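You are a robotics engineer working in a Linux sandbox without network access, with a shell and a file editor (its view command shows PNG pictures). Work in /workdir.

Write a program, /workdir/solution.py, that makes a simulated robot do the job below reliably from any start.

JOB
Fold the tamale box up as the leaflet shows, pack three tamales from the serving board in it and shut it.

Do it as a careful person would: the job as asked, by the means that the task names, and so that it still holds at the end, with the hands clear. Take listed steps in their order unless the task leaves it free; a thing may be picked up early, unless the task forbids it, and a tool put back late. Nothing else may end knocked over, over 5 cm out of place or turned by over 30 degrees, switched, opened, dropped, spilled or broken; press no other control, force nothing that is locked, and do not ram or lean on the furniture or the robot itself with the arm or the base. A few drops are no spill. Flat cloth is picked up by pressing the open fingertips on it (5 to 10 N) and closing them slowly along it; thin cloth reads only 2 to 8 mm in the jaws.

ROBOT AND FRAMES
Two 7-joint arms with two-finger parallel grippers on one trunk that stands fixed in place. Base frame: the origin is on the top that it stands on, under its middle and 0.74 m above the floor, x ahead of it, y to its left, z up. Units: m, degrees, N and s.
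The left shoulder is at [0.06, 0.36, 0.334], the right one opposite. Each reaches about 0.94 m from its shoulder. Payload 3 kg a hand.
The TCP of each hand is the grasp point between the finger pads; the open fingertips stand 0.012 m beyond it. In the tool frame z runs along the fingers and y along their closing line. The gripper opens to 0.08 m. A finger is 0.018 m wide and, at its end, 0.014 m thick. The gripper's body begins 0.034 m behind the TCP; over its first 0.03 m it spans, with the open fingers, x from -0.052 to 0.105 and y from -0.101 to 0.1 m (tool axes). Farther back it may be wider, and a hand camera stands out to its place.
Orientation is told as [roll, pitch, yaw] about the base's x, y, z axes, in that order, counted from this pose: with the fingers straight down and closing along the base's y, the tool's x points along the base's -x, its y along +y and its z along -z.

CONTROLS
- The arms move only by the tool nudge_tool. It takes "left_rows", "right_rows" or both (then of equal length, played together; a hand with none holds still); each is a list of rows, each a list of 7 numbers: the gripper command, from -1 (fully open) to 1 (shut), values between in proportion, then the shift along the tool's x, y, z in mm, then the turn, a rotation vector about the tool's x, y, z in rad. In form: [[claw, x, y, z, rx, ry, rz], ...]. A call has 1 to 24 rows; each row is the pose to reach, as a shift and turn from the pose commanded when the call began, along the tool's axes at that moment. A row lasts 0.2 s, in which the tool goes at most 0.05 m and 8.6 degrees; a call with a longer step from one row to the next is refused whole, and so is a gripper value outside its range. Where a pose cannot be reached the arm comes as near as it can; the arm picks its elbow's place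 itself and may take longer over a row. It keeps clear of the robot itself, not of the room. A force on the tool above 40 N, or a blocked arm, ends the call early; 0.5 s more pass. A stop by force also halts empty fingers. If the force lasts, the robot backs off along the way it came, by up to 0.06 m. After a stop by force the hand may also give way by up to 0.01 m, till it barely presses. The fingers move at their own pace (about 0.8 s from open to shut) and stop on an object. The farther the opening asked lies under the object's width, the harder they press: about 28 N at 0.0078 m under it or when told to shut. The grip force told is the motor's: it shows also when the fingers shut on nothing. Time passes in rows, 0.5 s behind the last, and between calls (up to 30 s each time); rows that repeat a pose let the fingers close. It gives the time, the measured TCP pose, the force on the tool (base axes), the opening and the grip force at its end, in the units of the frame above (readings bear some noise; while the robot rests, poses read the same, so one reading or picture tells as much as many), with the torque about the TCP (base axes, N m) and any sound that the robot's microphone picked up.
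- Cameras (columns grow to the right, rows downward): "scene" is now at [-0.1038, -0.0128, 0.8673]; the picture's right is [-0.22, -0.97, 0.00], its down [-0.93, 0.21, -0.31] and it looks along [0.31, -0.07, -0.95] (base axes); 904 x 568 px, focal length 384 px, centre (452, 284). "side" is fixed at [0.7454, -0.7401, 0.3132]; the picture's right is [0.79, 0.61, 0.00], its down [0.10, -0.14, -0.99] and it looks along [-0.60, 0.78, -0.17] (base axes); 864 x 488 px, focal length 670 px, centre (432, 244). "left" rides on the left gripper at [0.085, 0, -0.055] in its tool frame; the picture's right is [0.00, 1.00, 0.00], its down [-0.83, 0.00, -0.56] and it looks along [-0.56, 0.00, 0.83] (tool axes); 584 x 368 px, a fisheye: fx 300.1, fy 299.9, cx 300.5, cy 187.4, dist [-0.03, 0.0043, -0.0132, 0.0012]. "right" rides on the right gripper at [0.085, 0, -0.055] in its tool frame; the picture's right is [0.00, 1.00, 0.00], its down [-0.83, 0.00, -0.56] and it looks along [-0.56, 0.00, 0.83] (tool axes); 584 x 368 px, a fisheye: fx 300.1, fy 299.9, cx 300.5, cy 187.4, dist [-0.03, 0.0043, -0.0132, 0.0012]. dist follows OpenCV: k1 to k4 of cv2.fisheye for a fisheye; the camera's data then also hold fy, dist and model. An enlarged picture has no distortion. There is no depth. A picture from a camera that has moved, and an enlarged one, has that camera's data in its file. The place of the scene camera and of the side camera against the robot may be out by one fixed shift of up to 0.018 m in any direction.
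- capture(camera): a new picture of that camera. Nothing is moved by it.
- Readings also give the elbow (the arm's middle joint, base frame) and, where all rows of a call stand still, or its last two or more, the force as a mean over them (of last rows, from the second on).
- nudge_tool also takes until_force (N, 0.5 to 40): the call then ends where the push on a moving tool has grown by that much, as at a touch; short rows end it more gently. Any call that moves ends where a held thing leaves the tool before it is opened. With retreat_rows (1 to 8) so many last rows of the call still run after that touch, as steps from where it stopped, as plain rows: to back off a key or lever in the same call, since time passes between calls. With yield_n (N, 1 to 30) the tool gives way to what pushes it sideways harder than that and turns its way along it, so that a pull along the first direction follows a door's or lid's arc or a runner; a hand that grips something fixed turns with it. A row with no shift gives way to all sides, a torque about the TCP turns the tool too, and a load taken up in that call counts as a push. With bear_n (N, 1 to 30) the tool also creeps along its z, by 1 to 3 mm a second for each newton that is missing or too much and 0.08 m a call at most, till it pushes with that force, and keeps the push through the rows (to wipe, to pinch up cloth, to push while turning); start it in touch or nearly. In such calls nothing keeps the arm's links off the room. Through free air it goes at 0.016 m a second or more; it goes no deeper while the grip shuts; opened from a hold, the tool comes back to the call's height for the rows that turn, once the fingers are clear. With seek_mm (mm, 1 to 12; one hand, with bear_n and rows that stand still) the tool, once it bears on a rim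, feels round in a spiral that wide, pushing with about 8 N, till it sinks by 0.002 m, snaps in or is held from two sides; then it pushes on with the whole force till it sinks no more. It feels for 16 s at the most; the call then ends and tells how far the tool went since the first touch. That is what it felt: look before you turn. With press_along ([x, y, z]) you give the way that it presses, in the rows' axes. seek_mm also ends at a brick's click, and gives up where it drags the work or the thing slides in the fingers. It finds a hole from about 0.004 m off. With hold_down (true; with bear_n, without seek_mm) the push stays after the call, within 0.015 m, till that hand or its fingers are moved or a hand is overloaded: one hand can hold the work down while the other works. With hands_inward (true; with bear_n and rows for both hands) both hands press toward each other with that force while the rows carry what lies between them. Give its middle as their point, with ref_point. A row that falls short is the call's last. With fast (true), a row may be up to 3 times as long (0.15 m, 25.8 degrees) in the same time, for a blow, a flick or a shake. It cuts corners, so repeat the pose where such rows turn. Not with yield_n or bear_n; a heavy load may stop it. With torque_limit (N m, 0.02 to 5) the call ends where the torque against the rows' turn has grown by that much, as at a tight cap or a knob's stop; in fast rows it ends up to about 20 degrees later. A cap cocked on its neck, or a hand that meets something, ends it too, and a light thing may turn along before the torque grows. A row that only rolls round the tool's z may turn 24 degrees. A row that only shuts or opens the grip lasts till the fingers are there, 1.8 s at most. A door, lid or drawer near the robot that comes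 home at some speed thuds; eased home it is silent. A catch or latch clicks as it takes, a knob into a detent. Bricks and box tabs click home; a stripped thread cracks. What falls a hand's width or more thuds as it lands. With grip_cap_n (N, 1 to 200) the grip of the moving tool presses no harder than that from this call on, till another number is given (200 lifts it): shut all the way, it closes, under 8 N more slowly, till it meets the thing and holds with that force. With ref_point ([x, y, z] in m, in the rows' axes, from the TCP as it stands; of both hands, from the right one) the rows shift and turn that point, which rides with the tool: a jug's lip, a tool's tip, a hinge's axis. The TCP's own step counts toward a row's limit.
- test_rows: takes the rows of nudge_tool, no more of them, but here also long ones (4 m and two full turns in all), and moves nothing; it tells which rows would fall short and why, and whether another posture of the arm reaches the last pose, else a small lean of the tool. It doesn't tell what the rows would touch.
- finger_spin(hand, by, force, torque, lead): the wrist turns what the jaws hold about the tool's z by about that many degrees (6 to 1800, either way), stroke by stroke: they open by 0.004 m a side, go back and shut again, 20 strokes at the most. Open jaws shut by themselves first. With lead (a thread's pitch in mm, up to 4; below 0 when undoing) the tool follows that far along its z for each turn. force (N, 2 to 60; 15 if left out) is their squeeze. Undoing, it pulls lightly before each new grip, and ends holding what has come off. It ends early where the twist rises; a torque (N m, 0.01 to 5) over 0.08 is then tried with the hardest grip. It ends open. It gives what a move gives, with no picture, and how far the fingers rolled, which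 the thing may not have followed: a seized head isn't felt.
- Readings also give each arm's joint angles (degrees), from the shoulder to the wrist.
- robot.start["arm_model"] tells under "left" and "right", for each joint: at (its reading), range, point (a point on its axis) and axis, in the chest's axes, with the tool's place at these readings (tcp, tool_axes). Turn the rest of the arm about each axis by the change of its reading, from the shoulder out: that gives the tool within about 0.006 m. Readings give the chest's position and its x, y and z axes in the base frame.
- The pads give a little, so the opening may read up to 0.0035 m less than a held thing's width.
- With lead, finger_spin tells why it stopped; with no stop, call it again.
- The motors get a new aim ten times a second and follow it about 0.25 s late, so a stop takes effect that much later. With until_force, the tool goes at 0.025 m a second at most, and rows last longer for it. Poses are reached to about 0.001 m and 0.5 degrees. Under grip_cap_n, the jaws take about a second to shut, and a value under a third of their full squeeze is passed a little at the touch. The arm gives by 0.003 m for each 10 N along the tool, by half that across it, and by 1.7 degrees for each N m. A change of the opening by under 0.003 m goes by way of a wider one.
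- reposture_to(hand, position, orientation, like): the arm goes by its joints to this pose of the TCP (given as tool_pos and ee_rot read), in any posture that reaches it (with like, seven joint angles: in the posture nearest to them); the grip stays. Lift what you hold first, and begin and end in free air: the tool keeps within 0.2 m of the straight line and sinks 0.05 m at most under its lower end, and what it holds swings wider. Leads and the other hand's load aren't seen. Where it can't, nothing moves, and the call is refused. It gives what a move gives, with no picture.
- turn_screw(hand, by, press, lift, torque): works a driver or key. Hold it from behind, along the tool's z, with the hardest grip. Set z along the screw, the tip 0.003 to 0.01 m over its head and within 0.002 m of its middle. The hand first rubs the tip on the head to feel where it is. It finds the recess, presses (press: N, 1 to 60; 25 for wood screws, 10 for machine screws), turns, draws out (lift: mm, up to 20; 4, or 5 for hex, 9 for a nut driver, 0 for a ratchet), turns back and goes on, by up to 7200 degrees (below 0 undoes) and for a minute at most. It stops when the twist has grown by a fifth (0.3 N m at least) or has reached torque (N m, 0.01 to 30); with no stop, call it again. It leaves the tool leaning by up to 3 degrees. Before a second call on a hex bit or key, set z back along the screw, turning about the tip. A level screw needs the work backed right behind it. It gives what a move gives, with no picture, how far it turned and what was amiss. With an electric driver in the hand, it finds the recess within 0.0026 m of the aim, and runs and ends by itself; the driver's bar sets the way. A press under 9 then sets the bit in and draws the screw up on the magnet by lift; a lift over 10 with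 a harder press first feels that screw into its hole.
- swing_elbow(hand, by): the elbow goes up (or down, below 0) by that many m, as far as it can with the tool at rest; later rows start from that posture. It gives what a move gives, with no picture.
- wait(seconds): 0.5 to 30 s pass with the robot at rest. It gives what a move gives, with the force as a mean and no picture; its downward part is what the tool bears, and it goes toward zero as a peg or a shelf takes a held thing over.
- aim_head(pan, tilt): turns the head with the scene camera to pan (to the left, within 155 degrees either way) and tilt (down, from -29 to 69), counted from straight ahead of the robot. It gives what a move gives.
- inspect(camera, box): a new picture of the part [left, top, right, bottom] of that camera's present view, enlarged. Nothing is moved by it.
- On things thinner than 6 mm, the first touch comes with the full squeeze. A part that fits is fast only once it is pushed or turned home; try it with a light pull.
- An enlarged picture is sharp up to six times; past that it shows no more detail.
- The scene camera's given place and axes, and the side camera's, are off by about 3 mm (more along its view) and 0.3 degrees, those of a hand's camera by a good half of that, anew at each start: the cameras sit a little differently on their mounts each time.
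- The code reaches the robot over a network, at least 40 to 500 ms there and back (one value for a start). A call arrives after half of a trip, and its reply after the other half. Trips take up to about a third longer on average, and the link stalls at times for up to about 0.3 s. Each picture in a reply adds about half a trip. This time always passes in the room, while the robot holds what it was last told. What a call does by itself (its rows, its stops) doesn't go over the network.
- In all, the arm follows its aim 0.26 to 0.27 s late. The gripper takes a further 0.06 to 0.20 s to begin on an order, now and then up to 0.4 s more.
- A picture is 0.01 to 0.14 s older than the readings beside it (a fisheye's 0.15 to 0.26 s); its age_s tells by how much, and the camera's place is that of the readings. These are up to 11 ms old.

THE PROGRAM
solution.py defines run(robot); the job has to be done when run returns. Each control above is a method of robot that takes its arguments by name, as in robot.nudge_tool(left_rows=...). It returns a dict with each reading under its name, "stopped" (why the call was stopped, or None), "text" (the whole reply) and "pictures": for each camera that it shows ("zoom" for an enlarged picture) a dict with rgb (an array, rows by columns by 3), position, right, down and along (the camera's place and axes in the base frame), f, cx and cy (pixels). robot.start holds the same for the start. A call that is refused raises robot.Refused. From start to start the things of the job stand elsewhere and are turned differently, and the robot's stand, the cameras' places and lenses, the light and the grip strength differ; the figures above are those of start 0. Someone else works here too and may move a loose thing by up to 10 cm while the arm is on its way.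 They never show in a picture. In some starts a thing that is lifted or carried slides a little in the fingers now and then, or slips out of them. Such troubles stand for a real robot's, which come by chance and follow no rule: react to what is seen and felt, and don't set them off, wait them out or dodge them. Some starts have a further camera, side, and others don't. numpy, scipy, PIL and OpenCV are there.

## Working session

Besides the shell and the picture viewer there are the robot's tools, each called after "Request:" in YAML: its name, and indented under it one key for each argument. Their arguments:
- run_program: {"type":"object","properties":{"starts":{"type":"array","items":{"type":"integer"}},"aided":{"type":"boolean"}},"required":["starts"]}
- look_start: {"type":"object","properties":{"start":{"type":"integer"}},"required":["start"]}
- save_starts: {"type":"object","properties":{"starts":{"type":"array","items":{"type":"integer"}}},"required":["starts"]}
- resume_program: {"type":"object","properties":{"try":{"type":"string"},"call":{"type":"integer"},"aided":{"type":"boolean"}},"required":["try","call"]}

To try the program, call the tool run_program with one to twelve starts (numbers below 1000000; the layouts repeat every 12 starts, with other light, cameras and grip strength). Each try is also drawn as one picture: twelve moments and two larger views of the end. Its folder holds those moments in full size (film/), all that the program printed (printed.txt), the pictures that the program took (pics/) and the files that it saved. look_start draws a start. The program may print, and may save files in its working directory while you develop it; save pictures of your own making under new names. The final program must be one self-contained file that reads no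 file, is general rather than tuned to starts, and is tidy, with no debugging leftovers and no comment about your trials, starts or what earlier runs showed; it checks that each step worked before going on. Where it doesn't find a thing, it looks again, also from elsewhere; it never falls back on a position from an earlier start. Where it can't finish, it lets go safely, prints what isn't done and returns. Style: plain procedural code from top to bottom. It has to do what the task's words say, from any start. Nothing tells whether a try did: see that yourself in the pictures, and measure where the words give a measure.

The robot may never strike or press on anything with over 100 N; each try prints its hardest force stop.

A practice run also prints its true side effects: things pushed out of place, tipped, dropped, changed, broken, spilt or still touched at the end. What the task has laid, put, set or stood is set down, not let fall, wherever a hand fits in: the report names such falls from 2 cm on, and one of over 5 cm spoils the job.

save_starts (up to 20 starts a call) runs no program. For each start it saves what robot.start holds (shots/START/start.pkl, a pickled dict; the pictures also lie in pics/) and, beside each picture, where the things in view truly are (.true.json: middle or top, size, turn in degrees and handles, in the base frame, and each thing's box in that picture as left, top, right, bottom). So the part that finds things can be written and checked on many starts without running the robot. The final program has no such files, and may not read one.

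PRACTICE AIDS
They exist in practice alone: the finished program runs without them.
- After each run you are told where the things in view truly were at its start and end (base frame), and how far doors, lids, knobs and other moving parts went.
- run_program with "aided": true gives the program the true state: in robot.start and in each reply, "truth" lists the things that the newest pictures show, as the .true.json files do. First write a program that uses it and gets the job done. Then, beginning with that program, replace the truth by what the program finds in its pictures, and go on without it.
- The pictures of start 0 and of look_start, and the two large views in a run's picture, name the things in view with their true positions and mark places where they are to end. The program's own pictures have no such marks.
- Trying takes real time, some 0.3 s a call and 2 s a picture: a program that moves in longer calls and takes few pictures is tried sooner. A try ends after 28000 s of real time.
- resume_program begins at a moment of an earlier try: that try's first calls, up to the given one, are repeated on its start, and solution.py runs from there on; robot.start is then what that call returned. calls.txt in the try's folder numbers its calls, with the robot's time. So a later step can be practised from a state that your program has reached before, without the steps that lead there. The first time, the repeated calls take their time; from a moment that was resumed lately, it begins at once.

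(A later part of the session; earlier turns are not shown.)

```bash
cd /workdir; cat mk.sh; wc -l p/*; cat p/a_motion.py
```

```text
#!/bin/sh
# mk.sh final | dev | resume RUN STEP [count]
cd /workdir; cat p/[a-e]_*.py > /tmp/final.py
if [ "$1" = final ]; then cp /tmp/final.py solution.py; else cat /tmp/final.py p/z_spy.py > solution.py; fi
if [ "$1" = resume ]; then sed -i "s/^RESUME = None/RESUME = ('$2', '$3', ${4:-99})/" solution.py
python3 - "$2" "$3" <<'P'
import pickle,sys
t=[s for s in pickle.load(open(f'/workdir/runs/{sys.argv[1]}/states.pkl','rb')) if s[0]==sys.argv[2]][0][1]
L=[l.split() for l in open(f'/workdir/runs/{sys.argv[1]}/calls.txt')]
print('call',[l for l in L if float(l[1])<=t+0.051][-1],t)
P
fi
python3 -c "import ast;ast.parse(open('/workdir/solution.py').read())"; wc -l /tmp/final.py
  274 p/a_motion.py
  348 p/b_vision.py
  163 p/c_track.py
  249 p/d_handle.py
  444 p/e_steps.py
   95 p/z_spy.py
 1573 total
"""Folds the mailer box, packs three tamales in it and shuts it.

Lengths are in mm, angles in degrees. The work frame is the base frame, mirrored if need be so that the
blank's lid points to +y. Hand 'L' is the one on the lid's side, hand 'F' the one on the front wall's side.
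The box frame has its origin under the middle of the box's floor, y toward the lid and x toward the far wall.
A pose is a pair (place of the TCP, tool axes); in a path it may have a gripper command as a third item.
"""
import itertools
import re
from types import SimpleNamespace

import cv2
import numpy as np
from scipy.optimize import least_squares
from scipy.spatial.transform import Rotation

X, Y, Z = np.eye(3)
DOWN = np.diag([-1.0, 1.0, -1.0])
OPEN, SHUT = -1.0, 1.0
POSE = ('x', 'y', 'yaw', 'up', 'pitch')
ASIDE = {'L': (335, 190, 270, -20, 15), 'F': (335, -230, 190, 30, 12)}

# poses of the box at which both arms can reach the work
FRONT_PLACE = 227, 132, 16
WINGS_PLACE = 176, -22, -3
LID_PRESENTED = 340, -310, 20, 110, 42
PACKING_PLACE = 245, -42, -2

S = SimpleNamespace()


class Trouble(Exception):
    """A step went wrong and may be tried again."""


class Unfinished(Exception):
    """The job cannot go on."""


# ---------------------------------------------------------------- geometry

def rot(axis, degrees):
    return Rotation.from_rotvec(np.asarray(axis, float) * np.radians(degrees)).as_matrix()


def cs(degrees):
    return np.cos(np.radians(degrees)), np.sin(np.radians(degrees))


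def unit(v):
    return v / np.maximum(np.linalg.norm(v, axis=-1, keepdims=True), 1e-9)


def dot(a, b):
    return np.sum(a * b, axis=-1)


def shares(count):
    return np.arange(1, count + 1) / count


def claw(width):
    return float(np.clip(1 - width / 40, -1, 1))


def box_frame(box):
    return rot(Z, box['yaw']) @ rot(X, box['pitch']), np.array([box['x'], box['y'], box['up']])


def box_pose():
    return np.array([S.box[key] for key in POSE])


def place(values):
    """Notes the box's pose; height and pitch are zero unless given."""
    S.box.update(zip(POSE, (*values, 0, 0)))


def pose(x, y, z, yaw=0, lean_x=0, lean_y=0):
    """The pose with the fingertips at a point and the wrist leaning toward +x and +y."""
    R = rot(Y, lean_x) @ rot(X, -lean_y) @ rot(Z, yaw) @ DOWN
    return np.array([x, y, z]) - 12 * R[:, 2], R


def at(*args):
    """As pose, in the box frame."""
    p, R = pose(*args)
    B, origin = box_frame(S.box)
    return B @ p + origin, B @ R


def against(point, normals, *hand):
    """The pose whose shut, rounded fingertips touch the planes through a point of the box frame."""
    R = pose(0, 0, 0, *hand)[1]
    point = np.array(point, float)
    for normal in normals:
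        v = -R.T @ normal
        point = point + normal * (5.5 * abs(v[0]) + 14 * abs(v[1]) - 3.5 * v[2] + 3.5 * np.hypot(v[0], v[2]))
    return at(*point, *hand)


def shifted(p, x=0, y=0, z=0):
    return p[0] + rot(Z, S.box['yaw']) @ [x, y, z], p[1]


def tip(p):
    """Where the fingertips of a pose are in the box frame."""
    B, origin = box_frame(S.box)
    return B.T @ (p[0] + 12 * p[1][:, 2] - origin)


# ---------------------------------------------------------------- readings and moves

def set_mirror(sign):
    S.mirror = sign
    S.M = np.diag([1.0, sign, 1.0])
    S.arm = dict(zip('LF', ('left', 'right')[::sign]))
    S.aim = {hand: measured(hand) for hand in 'LF'}
    S.grip = {hand: claw(opening(hand)) for hand in 'LF'}


def reading(hand, name):
    return S.last[f'{S.arm[hand]}_{name}']


def opening(hand):
    return 1000 * reading(hand, 'opening')


def measured(hand):
    R = Rotation.from_euler('xyz', reading(hand, 'ee_rot'), degrees=True).as_matrix()
    return 1000 * S.M @ reading(hand, 'tool_pos'), S.M @ R @ DOWN @ S.M


def force(hand):
    """The force on a tool, along the box's axes."""
    value = S.last.get(f'{S.arm[hand]}_mean force', reading(hand, 'wrist_force'))
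    return rot(Z, -S.box['yaw']) @ S.M @ value


def turn_between(a, b):
    return Rotation.from_matrix(a[1].T @ b[1]).as_rotvec()


def cut_rows(paths, step, turn):
    """Paths of equal length cut into rows, each {hand: (place, axes, gripper command)}."""
    rows = []
    now = {hand: (*S.aim[hand], S.grip[hand]) for hand in paths}
    for goals in zip(*paths.values()):
        goals = {hand: (*goal, now[hand][2])[:3] for hand, goal in zip(paths, goals)}
        ways = {hand: (goals[hand][0] - now[hand][0], turn_between(now[hand], goals[hand])) for hand in paths}
        count = max(max(np.linalg.norm(d) / step, np.degrees(np.linalg.norm(w)) / turn) for d, w in ways.values())
        for t in shares(max(1, int(np.ceil(count - 1e-6)))):
            rows.append({hand: (now[hand][0] + t * d, now[hand][1] @ Rotation.from_rotvec(t * w).as_matrix(),
                                goals[hand][2]) for hand, (d, w) in ways.items()})
        now = goals
    return rows


def tool_row(base, goal):
    shift = S.M @ base[1].T @ (goal[0] - base[0])
    return [float(v) for v in (goal[2], *shift, *(S.mirror * S.M @ turn_between(base, goal)))]


def play(rows, **options):
    """Plays rows. After a stop it returns those that are left."""
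    for part in np.array_split(np.arange(len(rows)), -(-len(rows) // 24)):
        tables = {f'{S.arm[hand]}_rows': [tool_row(S.aim[hand], rows[i][hand]) for i in part] for hand in rows[0]}
        S.last = S.robot.nudge_tool(**tables, **options)
        S.clicks += S.last.get('heard', '').count('click')
        if S.last['stopped']:
            where = re.search(r'row (\d+)', S.last['stopped'])
            done = min(int(where.group(1)), len(part)) if where else len(part)
            left = rows[part[0] + max(0, done - (1 if 'held thing' in S.last['stopped'] else 3)):]
            S.aim = {hand: measured(hand) for hand in 'LF'}
            S.grip.update({hand: goal[2] for hand, goal in left[0].items()})
            return left
        for hand, (p, R, grip) in rows[part[-1]].items():
            short = any('out of reach' in key and key.startswith(S.arm[hand]) for key in S.last)
            S.aim[hand] = measured(hand) if short else (p, R)
            S.grip[hand] = grip
            if np.linalg.norm(S.aim[hand][0] - p) > 15:
                raise Trouble('a pose is out of reach')
    return []


def move(step=40, turn=8, settle=0, may_stop=False, L=None, F=None, **options):
    """Moves one hand or both along paths, by at most step and turn a row. After a stop it goes on slowly."""
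    paths = {hand: path for hand, path in (('L', L), ('F', F)) if path}
    before = {hand: (*S.aim[hand], S.grip[hand]) for hand in 'LF'}
    rows = cut_rows(paths, step, turn)
    rows += rows[-1:] * settle
    patience = 12
    while True:
        rows = play(rows, **options)
        if S.hold and opening(S.hold['hand']) < (1 if S.hold['thing'] == 'box' else 28):
            thing, S.hold = S.hold['thing'], None
            raise Trouble(f'the {thing} slipped out of the fingers')
        if not rows or may_stop or 'until_force' in options:
            return
        harmless = 'held thing' in S.last['stopped']
        patience -= 1 if harmless else 3 if step <= 10 else 6
        if patience <= 0:
            raise Trouble('a hand is blocked')
        rows = [{**before, **row} for row in rows]
        start = cut_rows({hand: [rows[0][hand]] for hand in 'LF'}, *((step, turn) if harmless else (2, 2)))
        rows = start + rows[1:] + rows[-1:]


def move_one(hand, path, **options):
    move(**{hand: path}, **options)


def grip(hand, command, settle=0, **options):
    move_one(hand, [(*S.aim[hand], command)], settle=settle, **options)


def chain(hand, angles):
    """Tool place, tool axes and a point on each joint's axis at these joint angles."""
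    model = S.robot.start['arm_model']['left' if hand == 'L' else 'right']
    R, t, joints = np.eye(3), np.array([0, 0, 334.0]), []
    for point, axis, change in zip(1000 * np.array(model['point']), model['axis'], angles - np.array(model['at'])):
        joints.append(R @ point + t)
        R = R @ rot(unit(np.array(axis)), change)
        t = joints[-1] - R @ point
    return 1000 * R @ model['tcp'] + t, R @ np.array(model['tool_axes']).T, joints


def joints_for(hand, goal, elbow):
    """Joint angles for a pose, with the elbow swung away from the mast by the angle given."""
    side = 1 if hand == 'L' else -1
    p, R = goal[:2]

    def miss(angles):
        a, B, joints = chain(hand, angles)
        line, arm = unit(joints[5] - joints[1]), joints[3] - joints[1]
        swing = np.degrees(np.arctan2(side * arm @ np.cross(Z, line), arm @ (Z - line * line[2])))
        return np.r_[a - p, 200 * Rotation.from_matrix(B @ R.T).as_rotvec(), swing - elbow]

    azimuth = np.degrees(np.arctan2(360 - side * p[1], p[0] - 60))
    yaw = (side * np.degrees(np.arctan2(-R[1, 0], -R[0, 0])) + 250) % 360 - 250
    guess = [azimuth - 2 * elbow, 15 + abs(elbow) / 2, 2 * elbow, 150, -elbow, 30, azimuth + yaw + elbow]
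    q = least_squares(miss, guess, xtol=1e-5, max_nfev=60).x
    twin = np.r_[q[0] % 360 - 180, -q[1], q[2] % 360 - 180, q[3:]]
    return min(q, twin, key=lambda v: (np.abs(v[[0, 2]]).max() > 162, v[1] < 0))


def go(hand, goal, elbow):
    """Goes through free air to a pose in a chosen posture, by rows first where the joints' way is refused."""
    p, R = goal[:2]
    request = dict(hand=S.arm[hand], position=list(S.M @ p / 1000), like=list(joints_for(hand, goal, elbow)),
                   orientation=list(Rotation.from_matrix(S.M @ R @ S.M @ DOWN).as_euler('xyz', degrees=True)))
    for _ in range(2):
        try:
            S.last = S.robot.reposture_to(**request)
        except S.robot.Refused:
            move_one(hand, [(p, R)], step=25, turn=6, settle=1)
            continue
        if S.last['stopped']:
            S.aim = {h: measured(h) for h in 'LF'}
            raise Trouble('an arm met something on its way')
        S.aim[hand] = p, R
        return


def aside(hand):
    go(hand, pose(*ASIDE[hand]), 30)


def lift(hand, height):
    """Lifts a hand, gently at first."""
    move_one(hand, [shifted(S.aim[hand], z=z) for z in (2.5, 5, 7.5, 10, 14, 20, height)], step=20)
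```

```bash
cd /workdir; cat p/d_handle.py
```

```text
# ---------------------------------------------------------------- ways of handling the card

def slide_blank(x, y, yaw):
    """Drags the flat blank to a place under F's open fingertips."""
    for _ in range(7):
        if is_near(x, y, yaw, 9, 11):
            return
        shift = 1.1 * np.array([x - S.box['x'], y - S.box['y'], 0])
        shift *= min(1, 70 / np.linalg.norm(shift))
        turn = np.clip(2.5 * (yaw - S.box['yaw']), -25, 25)
        B, origin = box_frame(S.box)
        wish = (B.T @ ([170, 80, 0] - shift / 2 - origin))[:2]
        spots = np.clip(wish, [-100, -65], [100, 65]), np.clip(wish, [-50, -125], [50, 200])
        spot = B @ [*min(spots, key=lambda p: np.linalg.norm(p - wish)), 0] + origin

        def hand(t, z):
            return (*pose(*(spot + t * shift + z * Z), 20 + (t - 0.5) * turn), OPEN)

        move(F=[shifted(S.aim['F'], z=5), hand(0, 75)], step=25, settle=1)
        if has_moved('F'):
            continue
        move(F=[hand(0, 13)], step=25, settle=2)
        move(F=[hand(0, 0)], step=2.5, settle=3)
        move(F=[hand(t, 0) for t in shares(4)], step=4.5, turn=3, settle=2)
        place((*(origin + shift / 1.1)[:2], S.box['yaw'] + turn / 4))
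        lift('F', 75)
        locate()
    raise Trouble('the blank does not slide to its place')


def rest_on(hand, x, y, *angles):
    """Sets a hand's fingertips on the card, to hold it down."""
    confirm_place(hand)
    move_one(hand, [against([x, y, 12], [Z], *angles)], step=25, settle=2)
    move_one(hand, [against([x, y, 2], [Z], *angles)], step=2.5, settle=1)


def bear(hand, newtons):
    """Presses down with a hand."""
    for _ in range(3):
        miss = newtons - force(hand)[2]
        if abs(miss) < 3:
            return
        move_one(hand, [shifted(S.aim[hand], z=-np.clip(miss / 3, -3, 7.5))], step=2.5, settle=3)


def skim_table(hand, beside):
    """Feels for the table beside the card. It returns the height at which the fingertips just clear it."""
    move_one(hand, [beside(12)], step=18, settle=1)
    move_one(hand, [beside(3)], step=3, settle=2)
    offset = (tip(measured(hand)) - tip(beside(3)))[2]
    move_one(hand, [beside(-0.6 - offset)], step=0.6, settle=2, may_stop=True)
    return 0.7 - min(offset, 1) / 2


def raise_panel(hand, name, y, width, first, last, push, upright, over=None, slack=0):
    """Raises a side wall or wing while the other hand holds the card down.

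    The fingertips push on its edge and lift it by friction, then get under it and push it up to the angle
    upright, and from there down to the angle over. The hand's angles go from first to last on the way.
    """
    hinge = np.array([PANELS[name][1][0], y, 0])
    out = X * np.sign(hinge[0])

    def edge(distance, z):
        angles = first + np.subtract(last, first) * np.clip(1 - distance / (width - 6), 0, 1)
        return against(hinge + distance * out + z * Z, [out, Z], *angles)

    def on_face(angle, r=width - 15):
        c, n = cs(angle)
        return against(hinge + out * (r * c + 1.5 * n) + Z * (1.5 + r * n - 1.5 * c), [n * out - c * Z], *last)

    low = skim_table(hand, lambda z: edge(width + 5, z))
    bear('F' if hand == 'L' else 'L', 23)
    if S.box[name] < 20:
        aim = width - push / 3
        move_one(hand, [edge(width + 5, low)] * 2 + [edge(aim, low)], step=1, settle=3)
        for _ in range(3):
            miss = push - out @ force(hand)
            if miss < 1.5:
                break
            aim -= min(miss / 2.2, 4)
            move_one(hand, [edge(aim, low)], step=1.2, settle=2)
        slid = np.clip(out @ (tip(measured(hand)) - tip(edge(width, 0))) + 0.5, -7, 7)
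        place(box_pose() + [*(rot(Z, S.box['yaw']) @ out * slid)[:2], 0, 0, 0])
        aim -= slid
        move_one(hand, [edge(aim - width * (1 - cs(a)[0]) - a / 18, low + (width - 4) * cs(a)[1])
                        for a in range(3, 58, 3)], settle=1)
        move_one(hand, [edge(0.9 * width, 0.85 * width), edge(width + 3, 0.55 * width)], step=6)
    move_one(hand, [edge(width + 3, 6)], step=6, settle=1)
    path = [edge(0.88 * width, 7), edge(0.72 * width, 0.385 * width), edge(0.5 * width, 0.52 * width)]
    move_one(hand, path + [edge(0.55 * width / np.tan(np.radians(a)), 0.55 * width) for a in (75, upright)],
             step=4, settle=2)
    if over:
        move_one(hand, [on_face(128 + (over - 128) * t, width - 15 + slack * t) for t in np.linspace(0, 1, 5)],
                 step=2.5, settle=2)
        if slack:
            move_one(hand, [shifted(S.aim[hand], z=-4)], step=1.5, settle=2)
        path = [on_face(a) for a in (140, 120, 100, 80, 65)] + [edge(0.5 * width, width + 25)]
    else:
        path = [edge(0.2 * width, 0.62 * width), edge(0.75 * width, width), edge(0.8 * width, width + 25)]
    move_one(hand, path, step=8, settle=1)


def on_wall(hold, out=0, **changes):
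    """The pose of a hold on the far wall: y along it, r up it, and leaning inward with it by lean."""
    h = SimpleNamespace(**{**hold, **changes})
    c, n = cs(h.lean)
    return at(86.5 + out - h.r * n, h.y, 1.5 + h.r * c, -90 if h.hand == 'L' else 90, -h.lean, h.lean_y)


def pinch(hand, y, r, lean, lean_y, elbow, out=0, width=50, enter=None, hover=(0, 0)):
    """Takes the far wall between the fingers, coming down on it at enter and moving along it to y."""
    hold = dict(hand=hand, thing='box', y=y, r=r, lean=lean, lean_y=lean_y)
    enter = enter or y
    grip(hand, claw(width))
    go(hand, shifted(on_wall(hold, out, y=enter, r=80, lean_y=lean_y - 8), *hover), elbow)
    confirm_place(hand)
    move_one(hand, [on_wall(hold, out, y=enter, r=70, lean_y=lean_y - 4),
                    on_wall(hold, out, y=enter, r=r + 8, lean_y=lean_y - 4), on_wall(hold, out)], step=14, settle=1)
    move_one(hand, [(*on_wall(hold, out * (1 - t)), claw(width * (1 - t))) for t in shares(7)], step=10, settle=4)
    if not 1.2 < opening(hand) < 5:
        raise Trouble('the far wall is not between the fingers')
    S.hold = hold
    S.box['far'] = 90 + lean


def carry(goal, lean=None, partner=None, count=6, **options):
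    """Takes the held box to a pose and its far wall to a lean. Partner gives L's pose for each share of the way."""
    hold, start = S.hold, box_pose()
    goal, leans = np.array([*goal, 0, 0][:5]), (hold['lean'], hold['lean'] if lean is None else lean)
    paths = {'L': [], 'F': []}
    for t in shares(count):
        place(start + t * (goal - start))
        hold['lean'] = leans[0] + t * (leans[1] - leans[0])
        paths[hold['hand']].append(on_wall(hold))
        if partner:
            paths['L'].append(partner(t))
    S.box['far'] = 90 + hold['lean']
    move(**paths, step=10, turn=3 if partner else 4, settle=2, **options)


def set_down(x, y, yaw):
    """Carries the held box level and clear of the board to a place, and lowers it."""
    if S.box['pitch']:
        carry((*box_pose()[:3], 75))
    carry((x, y, yaw, 55))
    carry((x, y, yaw))


def release():
    hold, S.hold = S.hold, None
    move_one(hold['hand'], [(*on_wall(hold, 10 * t), claw(60 * t)) for t in shares(4)], settle=2)
    move_one(hold['hand'], [on_wall(hold, 10, r=85)], step=15)


def bring_tray(x, y, yaw):
    """Takes the tray to a place by its far wall, unless it is there."""
    if is_near(x, y, yaw, 10, 4):
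        return
    if S.box['y'] > 30:
        pinch('L', 0, 30, 0, 0, 20)
    else:
        pinch('F', -45, 30, 0, -4, 45)
    carry((*box_pose()[:3], 15))
    carry((x, y, yaw, 15))
    carry((x, y, yaw))
    release()
    clear_hands()
    locate()


def fold_ear(hand, name, start, angles, elbow, final):
    """Sweeps an ear round its crease with the outside of one open finger."""
    side, end = (1 if 'far' in name else -1), (1 if 'back' in name else -1)

    def post(x, y, z):
        p, R = at(side * x, end * y, z, *angles)
        return p - side * np.sign(R[:, 1] @ box_frame(S.box)[0] @ X) * 27 * R[:, 1], R

    def arc(a):
        radius = min(42, 57 - a / 8)
        return post(86.5 - radius * cs(a)[1], 71 + radius * cs(a)[0], 18 + min(a, 90) / 5)

    grip(hand, claw(40))
    go(hand, post(start, 108, 90), elbow)
    if end > 0:
        follow_slip()
    move_one(hand, [post(start, 108, 90), post(start, 108, 14)], step=15)
    move_one(hand, [arc(a) for a in range(0, 61, 15)], step=6)
    move_one(hand, [arc(a) for a in np.linspace(75, final, 7)], step=7, settle=2)
    back = [arc(a) for a in np.linspace(final, 0.55 * final - 25, 5)[1:]]
    move_one(hand, back + [shifted(arc(0.55 * final - 35), z=65)], step=14)


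def withdraw(hand):
    """Opens a hand that is at the work a little, draws it back along its fingers and lifts it."""
    p, R = S.aim[hand] = measured(hand)
    if np.linalg.norm(placed(frames(S.box)) - p, axis=1).min() < 70 or p[2] < 70:
        grip(hand, min(S.grip[hand], claw(opening(hand) + 12)), may_stop=True)
        move_one(hand, [(p - 60 * R[:, 2], R)], step=8, may_stop=True)
    p, R = S.aim[hand]
    if p[2] < 130:
        move_one(hand, [(np.r_[p[:2], 130], R)], step=15, may_stop=True)


def clear_hands():
    """Takes both hands from the work to their places aside."""
    away = [hand for hand in 'LF' if np.linalg.norm(S.aim[hand][0] - pose(*ASIDE[hand])[0]) > 5]
    for hand in away:
        withdraw(hand)
    for hand in away:
        if hand == 'F' and S.aim[hand][0][1] > 40:
            go('F', pose(220, 10, 130, 50, 5), 35)
        aside(hand)


def lay_tamale(height):
    """Lowers the held tamale till it rests on something, and lets it go."""
    p, R = S.aim['L']
    for _ in range(3):
        move(L=[(np.r_[p[:2], height + 12], R)], step=5, settle=2, until_force=8)
        if not S.last['stopped'] or force('L')[2] > 2:
            break
    S.hold = None
    grip('L', claw(41), 3)


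def let_go():
    """Sets down what is held and takes the hands away, as far as that can be done."""
    for _ in range(3):
        try:
            if S.hold and S.hold['thing'] == 'tamale':
                lay_tamale(8)
            if S.hold:
                other = 'F' if S.hold['hand'] == 'L' else 'L'
                withdraw(other)
                aside(other)
                if S.box['up']:
                    set_down(*WINGS_PLACE)
                release()
            return clear_hands()
        except Trouble as trouble:
            print(f'While letting go: {trouble}.')
        finally:
            if not S.hold:
                place(box_pose()[:3])
```

```bash
cd /workdir; cat p/e_steps.py
```

```text
# ---------------------------------------------------------------- the steps of the job

def raise_far_wall():
    slide_blank(165, 115, 7)
    grip('F', OPEN)
    go('F', at(-55, -5, 60, 15), 25)
    rest_on('F', -55, -5, 15)
    grip('L', SHUT)
    go('L', at(165, 5, 100, 0, 15), 37)
    raise_panel('L', 'far', 5, 52, (0, 0, 0), (0, 28, 0), 14, 85)
    aside('L')
    lift('F', 90)
    aside('F')


def crease_far_wall():
    """Bends the far wall past upright, and draws the blank out so that there is room at its near wall."""
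    pinch('L', -45, 24, -17, 0, 20, out=11, width=56)
    carry(box_pose(), 26, count=7)
    carry((227, 135, 11))
    release()
    place((213, 134, 10))
    aside('L')


def raise_near_wall():
    if not is_near(213, 134, 10, 14, 7):
        crease_far_wall()
        S.box['far'] = 64
        locate('far')
    grip('F', SHUT)
    go('F', at(-143, -15, 80, 0, 15), 30)
    move(F=[at(-153, -15, 30, 0, 15)])
    grip('L', claw(36))
    go('L', at(70, -10, 90, -30, 10), 35)
    rest_on('L', 58, -10, -30)
    raise_panel('F', 'near', -15, 52, (0, 15, 0), (0, -4, 0), 14, 118, 155)
    go('F', pose(130, 0, 110, 30, 15), 20)
    aside('F')
    lift('L', 25)
    move(L=[at(65, -35, 95, -45, 12)])
    aside('L')


def outer_finger(x, y, z, width=0, lean_x=0, lean_y=0):
    """F's pose with the outside corner of its finger on the box's side at a point."""
    p, R = at(x, y, z, 0, lean_x, lean_y)
    return p - (width / 2 + 14) * R[:, 1], R, claw(width)


def inner_finger(y, z, width):
    """F's pose with the pad of its finger on the side away from the box at a point."""
    p, R = at(-15, y, z)
    return p + width / 2 * R[:, 1], R, claw(width)


def hold_for_front():
    """L holds the blank down by the far wall, with F ready ahead of the front wall."""
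    if not S.hold:
        pinch('L', 48, 22, 10, 0, 4, out=6, width=72, enter=-40)
    if not is_near(*FRONT_PLACE, 1, 1):
        carry(FRONT_PLACE, 0)
        bear('L', 15)
        S.hold['r'] = tip(S.aim['L'])[2] - 1.5
        grip('F', SHUT)
        go('F', outer_finger(-15, -196, 60), 10)


def fold_front_ears():
    pinch('L', 48, 22, 10, 0, 4, out=6, width=72, enter=-40)
    if S.box['far_front_ear'] < 50:
        carry((200, 88, -3), 0)
        fold_ear('F', 'far_front_ear', 114, (93, -13, -12), 20, 112)
    if S.box['near_front_ear'] < 50:
        carry((228, 150, 16), 8)
        fold_ear('F', 'near_front_ear', 132, (93, -8, -12), 8, 112)
        go('F', at(-20, -150, 100, 45, -5, -5), 10)
    hold_for_front()


def crease_front():
    """Pushes on the front's free edge till it curls up, then pushes its outer half upright."""
    hold_for_front()
    low = skim_table('F', lambda z: outer_finger(-15, -196, z))
    y = -181.3
    move(F=[outer_finger(-15, -196, low)] * 2 + [outer_finger(-15, y, low)], step=1, settle=3)
    for _ in range(3):
        miss = 5 + force('F')[1]
        if miss < 1:
            break
        y += min(miss / 2, 3)
        move(F=[outer_finger(-15, y, low)], step=1, settle=2)
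    path = []
    for a in range(1, 15):
        c, n = cs(a * np.array([1, 1.85, 2.6]))
        path.append(outer_finger(-15, y + 109 - c @ [51.5, 7, 50.5] + a / 8, low + n @ [51.5, 7, 49]))
    move(F=path, settle=1)
    move(F=[outer_finger(-15, -150, 52), outer_finger(-15, -130, 55)], step=4, settle=1)
    move(F=[outer_finger(-15, -160, 56), outer_finger(-15, -196, 60)], step=10, settle=1)


def raise_front():
    """Pinches the front's raised half and swings the whole front up with it."""
    hold_for_front()
    move(F=[inner_finger(-190, 55, 72), inner_finger(-184, 14, 66)], step=10, settle=1)
    move(F=[inner_finger(-127 - 57 * c, 57 * n - 18, 68.4 * c) for c, n in map(cs, range(35, 91, 5))], step=6, settle=4)
    if not 1.2 < opening('F') < 5:
        raise Trouble('the front is not between the fingers')
    move(F=[(*at(-15, -75.5 - 51.5 * c, 39 + 51.5 * n), SHUT) for c, n in map(cs, range(5, 91, 5))], step=6, settle=2)
    move(F=[inner_finger(-85, 90, 25), inner_finger(-105, 90, 45), inner_finger(-130, 95, 70),
            inner_finger(-150, 120, 70), outer_finger(-15, -160, 115), outer_finger(-15, -160, 50)], step=12, settle=1)


def roll_front():
    """Rolls the front over the ears, squeezes the double wall flat and presses its tabs into their slots."""
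    hold_for_front()
    if S.box['front'] < 80:
        lead_in = [(-15, -100, 52, 0, 0, -6), (-30, -74, 62, 12, -3, -12), (-45, -54, 68, 28, -7, -15)]
    else:
        lead_in = [(-30, -100, 85, 28, -7, -15), (-45, -40, 85, 32, -7, -15)]
    for point in lead_in + [(-45, -36, 66, 32, -7, -15), (-45, -24, 58, 42, -7, -15), (-45, -22, 44, 43, -7, -12),
                            (-45, -26, 32, 38, -7, -8), (-45, -32, 22, 31, -7, -4), (-45, -42, 21.5, 21, -7, 0)]:
        move(F=[outer_finger(*point)], step=4, settle=2)

    def inside(y, z, width, closing=None):
        return (*outer_finger(-45, y, z, width, -7)[:2], claw(closing or width))

    for rise in (0, 1, 2, 3, 3, 4, 4, 4):
        move(F=[inside(-42, 22, 21), inside(-48, 24 + rise, 15), inside(-53, 24.5 + rise, 9)],
             step=2, settle=1, may_stop=True)
        grip('F', SHUT, 3, may_stop=True)
        flat = opening('F') < 11.5
        if flat:
            grip('F', claw(6), 3, may_stop=True)
            for _ in range(3):
                if tip(measured('F'))[2] > 14:
                    move(F=[inside(-53, 3, 9, 6)], step=1.5, settle=2, until_force=30)
        move(F=[inside(-53, 20, 9, 20), inside(-38, 22, 28)], step=4, may_stop=True)
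        if flat and S.clicks >= 2:
            break
    else:
        raise Trouble('the tabs do not click home')
    S.box.update(near=90, far_front_ear=90, near_front_ear=90, front=90, rim=86, inner=94)
    lift('F', 70)
    aside('F')
    carry((190, -20, 5))
    release()
    aside('L')


def fold_back_ears():
    """F holds the tray up, so that L has room to fold the back ears in."""
    bring_tray(190, -20, 5)
    pinch('F', -45, 24, 0, -4, 45)
    carry((*box_pose()[:3], 45))
    if S.box['far_back_ear'] < 81:
        carry((283, -145, 33, 45))
        fold_ear('L', 'far_back_ear', 114, (-90, -12, 12), 30, 160)
        S.box['far_back_ear'] = 90
    if S.box['near_back_ear'] < 81:
        carry((295, -118, 28, 45))
        fold_ear('L', 'near_back_ear', 132, (-90, -12, 12), 31, 160)
    aside('L')
    set_down(*WINGS_PLACE)
    release()
    aside('F')


def ready_for_wing():
    bring_tray(*WINGS_PLACE)
    move(L=[(*S.aim['L'], SHUT)], F=[(*S.aim['F'], SHUT)])
    go('F', at(0, 40, 130, 80, 5, -5), 35)


def fold_near_wing():
    ready_for_wing()
    go('L', at(60, 208, 80, -50, 16, -15), 29)
    rest_on('L', 60, 208, -50, 16, -15)
    go('F', against([-131, 206, 80], [-X, Z], 90, 0, 2), 38)
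    raise_panel('F', 'near_wing', 206, 44, (90, 0, 2), (90, -28, 4), 7, 118, 172, 12)
    lift('L', 70)
    aside('L')
    go('F', at(0, 40, 130, 80, 5, -5), 35)
    aside('F')


def fold_far_wing():
    ready_for_wing()
    go('F', at(-50, 200, 80, 52, -2, -16), 39)
    rest_on('F', -50, 200, 52, -2, -16)
    go('L', against([131, 202, 80], [X, Z], 0, 3, -5), 14)
    raise_panel('L', 'far_wing', 202, 44, (0, 3, -5), (0, 28, -5), 14, 118, 172, 4)
    lift('F', 70)
    aside('L')
    go('F', at(60, 0, 130, 80, 5, 5), 40)
    aside('F')


def lid_point(back, lid, s):
    """(y, z) of the point s along the lid from its hinge, at these angles of the back wall and the lid."""
    return np.array([74, 1.5]) + 54 * np.array(cs(back)) + s * np.array(cs(back + lid))


def on_flap(back, flap, r, width):
    """L's pose round the flap, with the fingertips r from its crease."""
    y, z = lid_point(back, 0, 137) + r * np.array(cs(back + flap))
    return (*at(-45, y, z, -180, 0, 90 - back - flap), claw(width))


def hook(back, lean, s, gap=0):
    """L's pose with one of its open fingers behind the lid, s from its hinge."""
    c, n = cs(back)
    p, R = at(-55, *(lid_point(back, 0, s) + (1.5 + gap) * np.array([n, -c])), -180, -12 * n, lean)
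    return p + 38 * R[:, 1], R, claw(76)


def present_lid(waiting):
    """F holds the tray up with the lid's end toward L, which comes to the pose that waiting gives."""
    bring_tray(*WINGS_PLACE)
    pinch('F', -45, 24, 0, -9, 45, hover=(25, 25))
    for goal in ((*box_pose()[:3], 45), (290, -140, 20, 50), (340, -300, 20, 75), LID_PRESENTED):
        carry(goal)
    grip('L', waiting()[2])
    go('L', waiting(), 53)
    follow_slip()


def fold_flap():
    start = max(S.box['flap'], 0)
    present_lid(lambda: on_flap(-2, start, 80, 60))
    move(L=[on_flap(-2, start, 20, 60)], step=10, settle=1)
    move(L=[on_flap(-2, start, 20, width) for width in (45, 30, 15, 5)], settle=3)
    carry((340, -295, 20, 100, 20), partner=lambda t: on_flap(0, start + (60 - start) * t, 20, 5), count=8)
    carry((340, -285, 20, 85, -5), partner=lambda t: on_flap(0, 60 + 60 * t, 20, 5), count=8)
    move(L=[on_flap(0, 120 - 60 * t, 20, 5) for t in shares(6)], step=10, turn=4)
    move(L=[on_flap(0, 60, 20, 40), on_flap(0, 60, 65, 60)], step=15)
    carry(LID_PRESENTED, partner=lambda t: hook(0, 30 + 55 * t, 175, 83 * t - 55), count=8)


def raise_back():
    start = max(S.box['back'], 0)
    if not S.hold:
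        present_lid(lambda: hook(start, 85, 175, 28))
    move(L=[hook(start, 85, 121, 26)], step=12, settle=1)
    carry((350, -270, 20, 70), partner=lambda t: hook(start - 4 + (97 - start) * t, 85 - 48 * t, 120 - 4 * t), count=14)
    S.box['back'] = 33
    move(L=[hook(93 - 58 * t, 37 + 11 * t, 116 + 4 * t) for t in shares(7)], step=14, turn=4)
    move(L=[hook(35, 48, 170, 10), pose(310, 40, 260, -150, 5, 10)], step=20)
    aside('L')
    set_down(*PACKING_PLACE)
    release()
    aside('F')


def sort_tamales():
    """The places (-1, 0, 1 across the box) in which tamales lie well, and the other tamales as (x, y, yaw)."""
    filled, loose = set(), []
    B, origin = box_frame(S.box)
    for x, y, yaw in find_tamales(close_look((200, -130, 0)), 200, -130, 190):
        across, along, _ = B.T @ ([x, y, 0] - origin)
        slot = int(np.sign(across)) if abs(across) > 22 else 0
        if abs(across) < 72 and abs(along) < 22 and abs(yaw - S.box['yaw']) < 14:
            filled.add(slot)
        else:
            loose.append((x, y, yaw))
    return filled, sorted(loose, key=lambda t: -t[0] - 3 * t[1] * (t[1] > -130))


def spread_tamales():
    """Pushes the two outer tamales apart with the fingers, to make room between them."""
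    move(L=[(*at(0, 3, 130, -90), SHUT)], step=25, settle=1)
    confirm_place('L')
    move(L=[at(0, 3, 40, -90)], step=25)
    move(L=[at(0, 3, 9, -90)], step=6, settle=1)
    move(L=[(*at(0, 3, 9, -90), claw(width)) for width in (8, 16, 24, 32, 37, 41)], settle=3)
    move(L=[(*at(0, 3, 9, -90), claw(36)), at(0, 3, 130, -90)], step=25)


def move_tamale(x, y, yaw, slot):
    """Takes a tamale into the box. It gives up where the tamale is not there or slips out."""
    grip('L', claw(58))
    go('L', pose(x, y, 130, yaw - 90, 0, 7), 10)
    seen = [t for t in find_tamales(look('L'), x, y, 30) if np.hypot(t[0] - x, t[1] - y) < 15]
    if not seen:
        raise Trouble('a tamale is no longer where it was')
    x, y, yaw = np.mean([seen[0], (x, y, yaw)], axis=0)
    move(L=[pose(x, y, 45, yaw - 90, 0, 7)], step=25)
    move(L=[pose(x, y, 18, yaw - 90, 0, 7)], step=8, settle=1)
    grip('L', claw(24), 4)
    if not 28 < opening('L') < 42:
        raise Trouble('the tamale is not between the fingers')
    S.hold = dict(hand='L', thing='tamale')
    move(L=[pose(x, y, 82, yaw - 90, 0, 7)], step=15)
    for _ in range(3):
        move(L=[at(37 * slot, 3, 82, -90, 0, 7)], step=20, settle=1)
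        if not has_moved('L'):
            break
    move(L=[at(37 * slot, 3, 34, -90, 0, 7)], step=12, settle=1)
    lay_tamale(9)
    move(L=[at(37 * slot, 3, 130, -90, 0, 7)], step=20)


def pack():
    bring_tray(*PACKING_PLACE)
    go('F', pose(470, -400, 280, 30), 15)
    for _ in range(5):
        filled, loose = sort_tamales()
        if len(filled) == 3:
            return
        if not loose:
            raise Trouble('no further tamale is to be seen')
        slot = next(slot for slot in (1, -1, 0) if slot not in filled)
        if slot == 0:
            spread_tamales()
        move_tamale(*loose[0], slot)
        aside('L')
        locate()
    raise Trouble('the tamales do not lie side by side in the box')


def behind_lid(back, lid, s, yaw, lean_x, lean_y):
    """L's pose with its shut fingers against the lid from behind, their ends s from its hinge."""
    slope = max(back + lid, 90 - lean_y)
    c, n = cs(slope)
    normal = np.array([0, n, -c])
    point = np.array([15, *lid_point(back, lid, 137)]) - (137 - s) * np.array([0, c, n])
    return against(point + 1.5 * normal, [normal], yaw, lean_x, lean_y)


def astride(lid, s, width=None, lean=None):
    """L's pose over the lid's hinge: one fingertip on the lid, s from it, the other behind the back wall."""
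    c, n = cs(91 + lid)
    clearance = 2.5 if lean is None else 2.5 + 14 * max(0, cs(89 - lid - lean)[1])
    touch = lid_point(91, lid, s) + clearance * np.array([n, -c])
    if lean is None:
        gap = np.array([74.8, 45]) - touch
        width, lean = np.hypot(*gap), np.degrees(np.arctan2(-gap[1], gap[0]))
    c, n = cs(lean)
    return (*at(15, *(touch + width / 2 * np.array([c, -n])), 0, 8, lean), claw(width))


def ahead(y, z, lean):
    """F's pose with the side of one open finger at a point ahead of the box."""
    p, R = against([45, y, z], [-Y], 92, 10, lean)
    return p - 46 * R[:, 1], R, claw(78)


def tucking(lid, flap, r):
    c, n = cs(91 + lid + flap)
    y, z = lid_point(91, lid, 137) + r * np.array([c, n]) + 1.5 * np.array([n, -c])
    return ahead(y, z - 2.5, -16)


def shut():
    """L lowers the lid and holds the box from behind, while F bends the flap in behind the front wall."""
    bring_tray(*PACKING_PLACE)
    move(L=[(*S.aim['L'], SHUT)], F=[(*S.aim['F'], claw(78))])
    go('F', ahead(-86, 90, -8), 30)
    confirm_place('F')
    move(F=[ahead(-84, 20, -8), ahead(-76.5, 20, -8)], step=10, settle=1)
    back, lid = S.box['back'] - 4, S.box['lid']
    if lid < 20:
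        go('L', shifted(behind_lid(back, 0, 136, -95, 22, 12), y=10, z=60), 35)
        move(L=[behind_lid(back, 0, 136, -95, 22, 12)], step=12)
        move(L=[behind_lid(back + (91 - back) * t, 8 * t, 136 - 16 * min(1, 1.5 * t), -95, 22 - 8 * t,
                           12 + 12 * min(1, 2 * t)) for t in shares(8)], step=10, settle=1)
        move(L=[behind_lid(91, 8 + 40 * t, 120 - 28 * t, -95 + 95 * max(0, 1.5 * t - 0.5), 14 - 6 * t, 24)
                for t in shares(12)], step=8, settle=1)
    else:
        go('L', shifted(behind_lid(back, lid, 92, 0, 8, 24), y=25, z=25), 35)
        move(L=[behind_lid(back + (91 - back) * t, lid + (48 - lid) * t, 92, 0, 8, 24) for t in np.linspace(0, 1, 6)],
             step=6, settle=1)
    move(L=[astride(48, 90, width, 24) for width in range(6, 79, 6)], step=6, settle=2)
    move(F=[ahead(-104, 24, -10), ahead(-120, 60, -12), ahead(-118, 95, -16)], step=10)
    move(L=[astride(53, 82, 78, 26), astride(58, 72, 78, 29), astride(62, 63, 78, 33), astride(62, 62)],
         step=4, turn=2, settle=2)
    S.box.update(back=90, lid=62)
    if has_moved('F'):
        move(L=[astride(62, 62)], step=2, settle=1)
    move(F=[tucking(62, 45, 36)], step=10)
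    for flap, r in ((75, 31), (90, 28), (106, 26)):
        move(F=[tucking(62, flap, r)], step=4, settle=2)
    for lid in (67, 72, 76):
        move(F=[tucking(lid, 106 - 0.3 * (lid - 62), 25)], L=[astride(lid, 62)], step=3, settle=2)
    move(F=[ahead(-100, 68, -16), ahead(-105, 120, -12)], step=10)
    move(L=[astride(lid, 62) for lid in (80, 84, 88, 91)], step=3, settle=3)
    move(L=[astride(88, 62, 76, 8)], step=3)
    lift('L', 70)
    aside('L')
    aside('F')


# what is to be done, the step that does it, and the angles that the creases must then have at least
STEPS = [
    ('raise the far wall', raise_far_wall, dict(far=33)),
    ('crease the far wall', crease_far_wall, dict(far=54)),
    ('raise the near wall', raise_near_wall, dict(near=68, near_front_ear=-25, near_back_ear=-25)),
    ('fold the front ears in', fold_front_ears, dict(far_front_ear=50, near_front_ear=50)),
    ('crease the front', crease_front, dict(rim=24)),
    ('raise the front', raise_front, dict(front=25)),
    ('roll the front over', roll_front, dict(front=80)),
    ('fold the back ears in', fold_back_ears, dict(far_back_ear=81, near_back_ear=81)),
    ('fold the near wing', fold_near_wing, dict(near_wing=85)),
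    ('fold the far wing', fold_far_wing, dict(far_wing=85)),
    ('fold the flap', fold_flap, dict(flap=48)),
    ('raise the back wall', raise_back, dict(back=22)),
    ('pack three tamales', pack, {}),
    ('shut the box', shut, dict(back=78, lid=82)),
]


def achieve(what, step, least):
    """Does a step, and again if need be, till the pictures show that it has worked."""
    for _ in range(4):
        try:
            step()
            S.box.update({crease: angle + 10 for crease, angle in least.items()})
            locate(*least)
            if all(S.box[crease] >= angle for crease, angle in least.items()):
                return
            print(f'Trying to {what}: the card is not bent far enough.')
        except Trouble as trouble:
            print(f'Trying to {what}: {trouble}.')
        let_go()
        locate(*{'far': 0, **least})
    raise Unfinished('four attempts failed')


def run(robot):
    S.robot, S.last, S.hold, S.clicks = robot, robot.start, None, 0
    S.seats = {camera: np.zeros(6) for camera in 'SLF'}
    S.box = dict.fromkeys((*POSE, *PANELS), 0.0)
    set_mirror(1)
    to_do = list(STEPS)
    try:
        survey()
        while to_do:
            achieve(*to_do[0])
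            del to_do[0]
        print('The box is folded, packed with three tamales and shut.')
    except (Trouble, Unfinished, robot.Refused) as reason:
        let_go()
        print(f'Stopped: {reason}. Not done:', ', '.join(what for what, _, _ in to_do) + '.')
```

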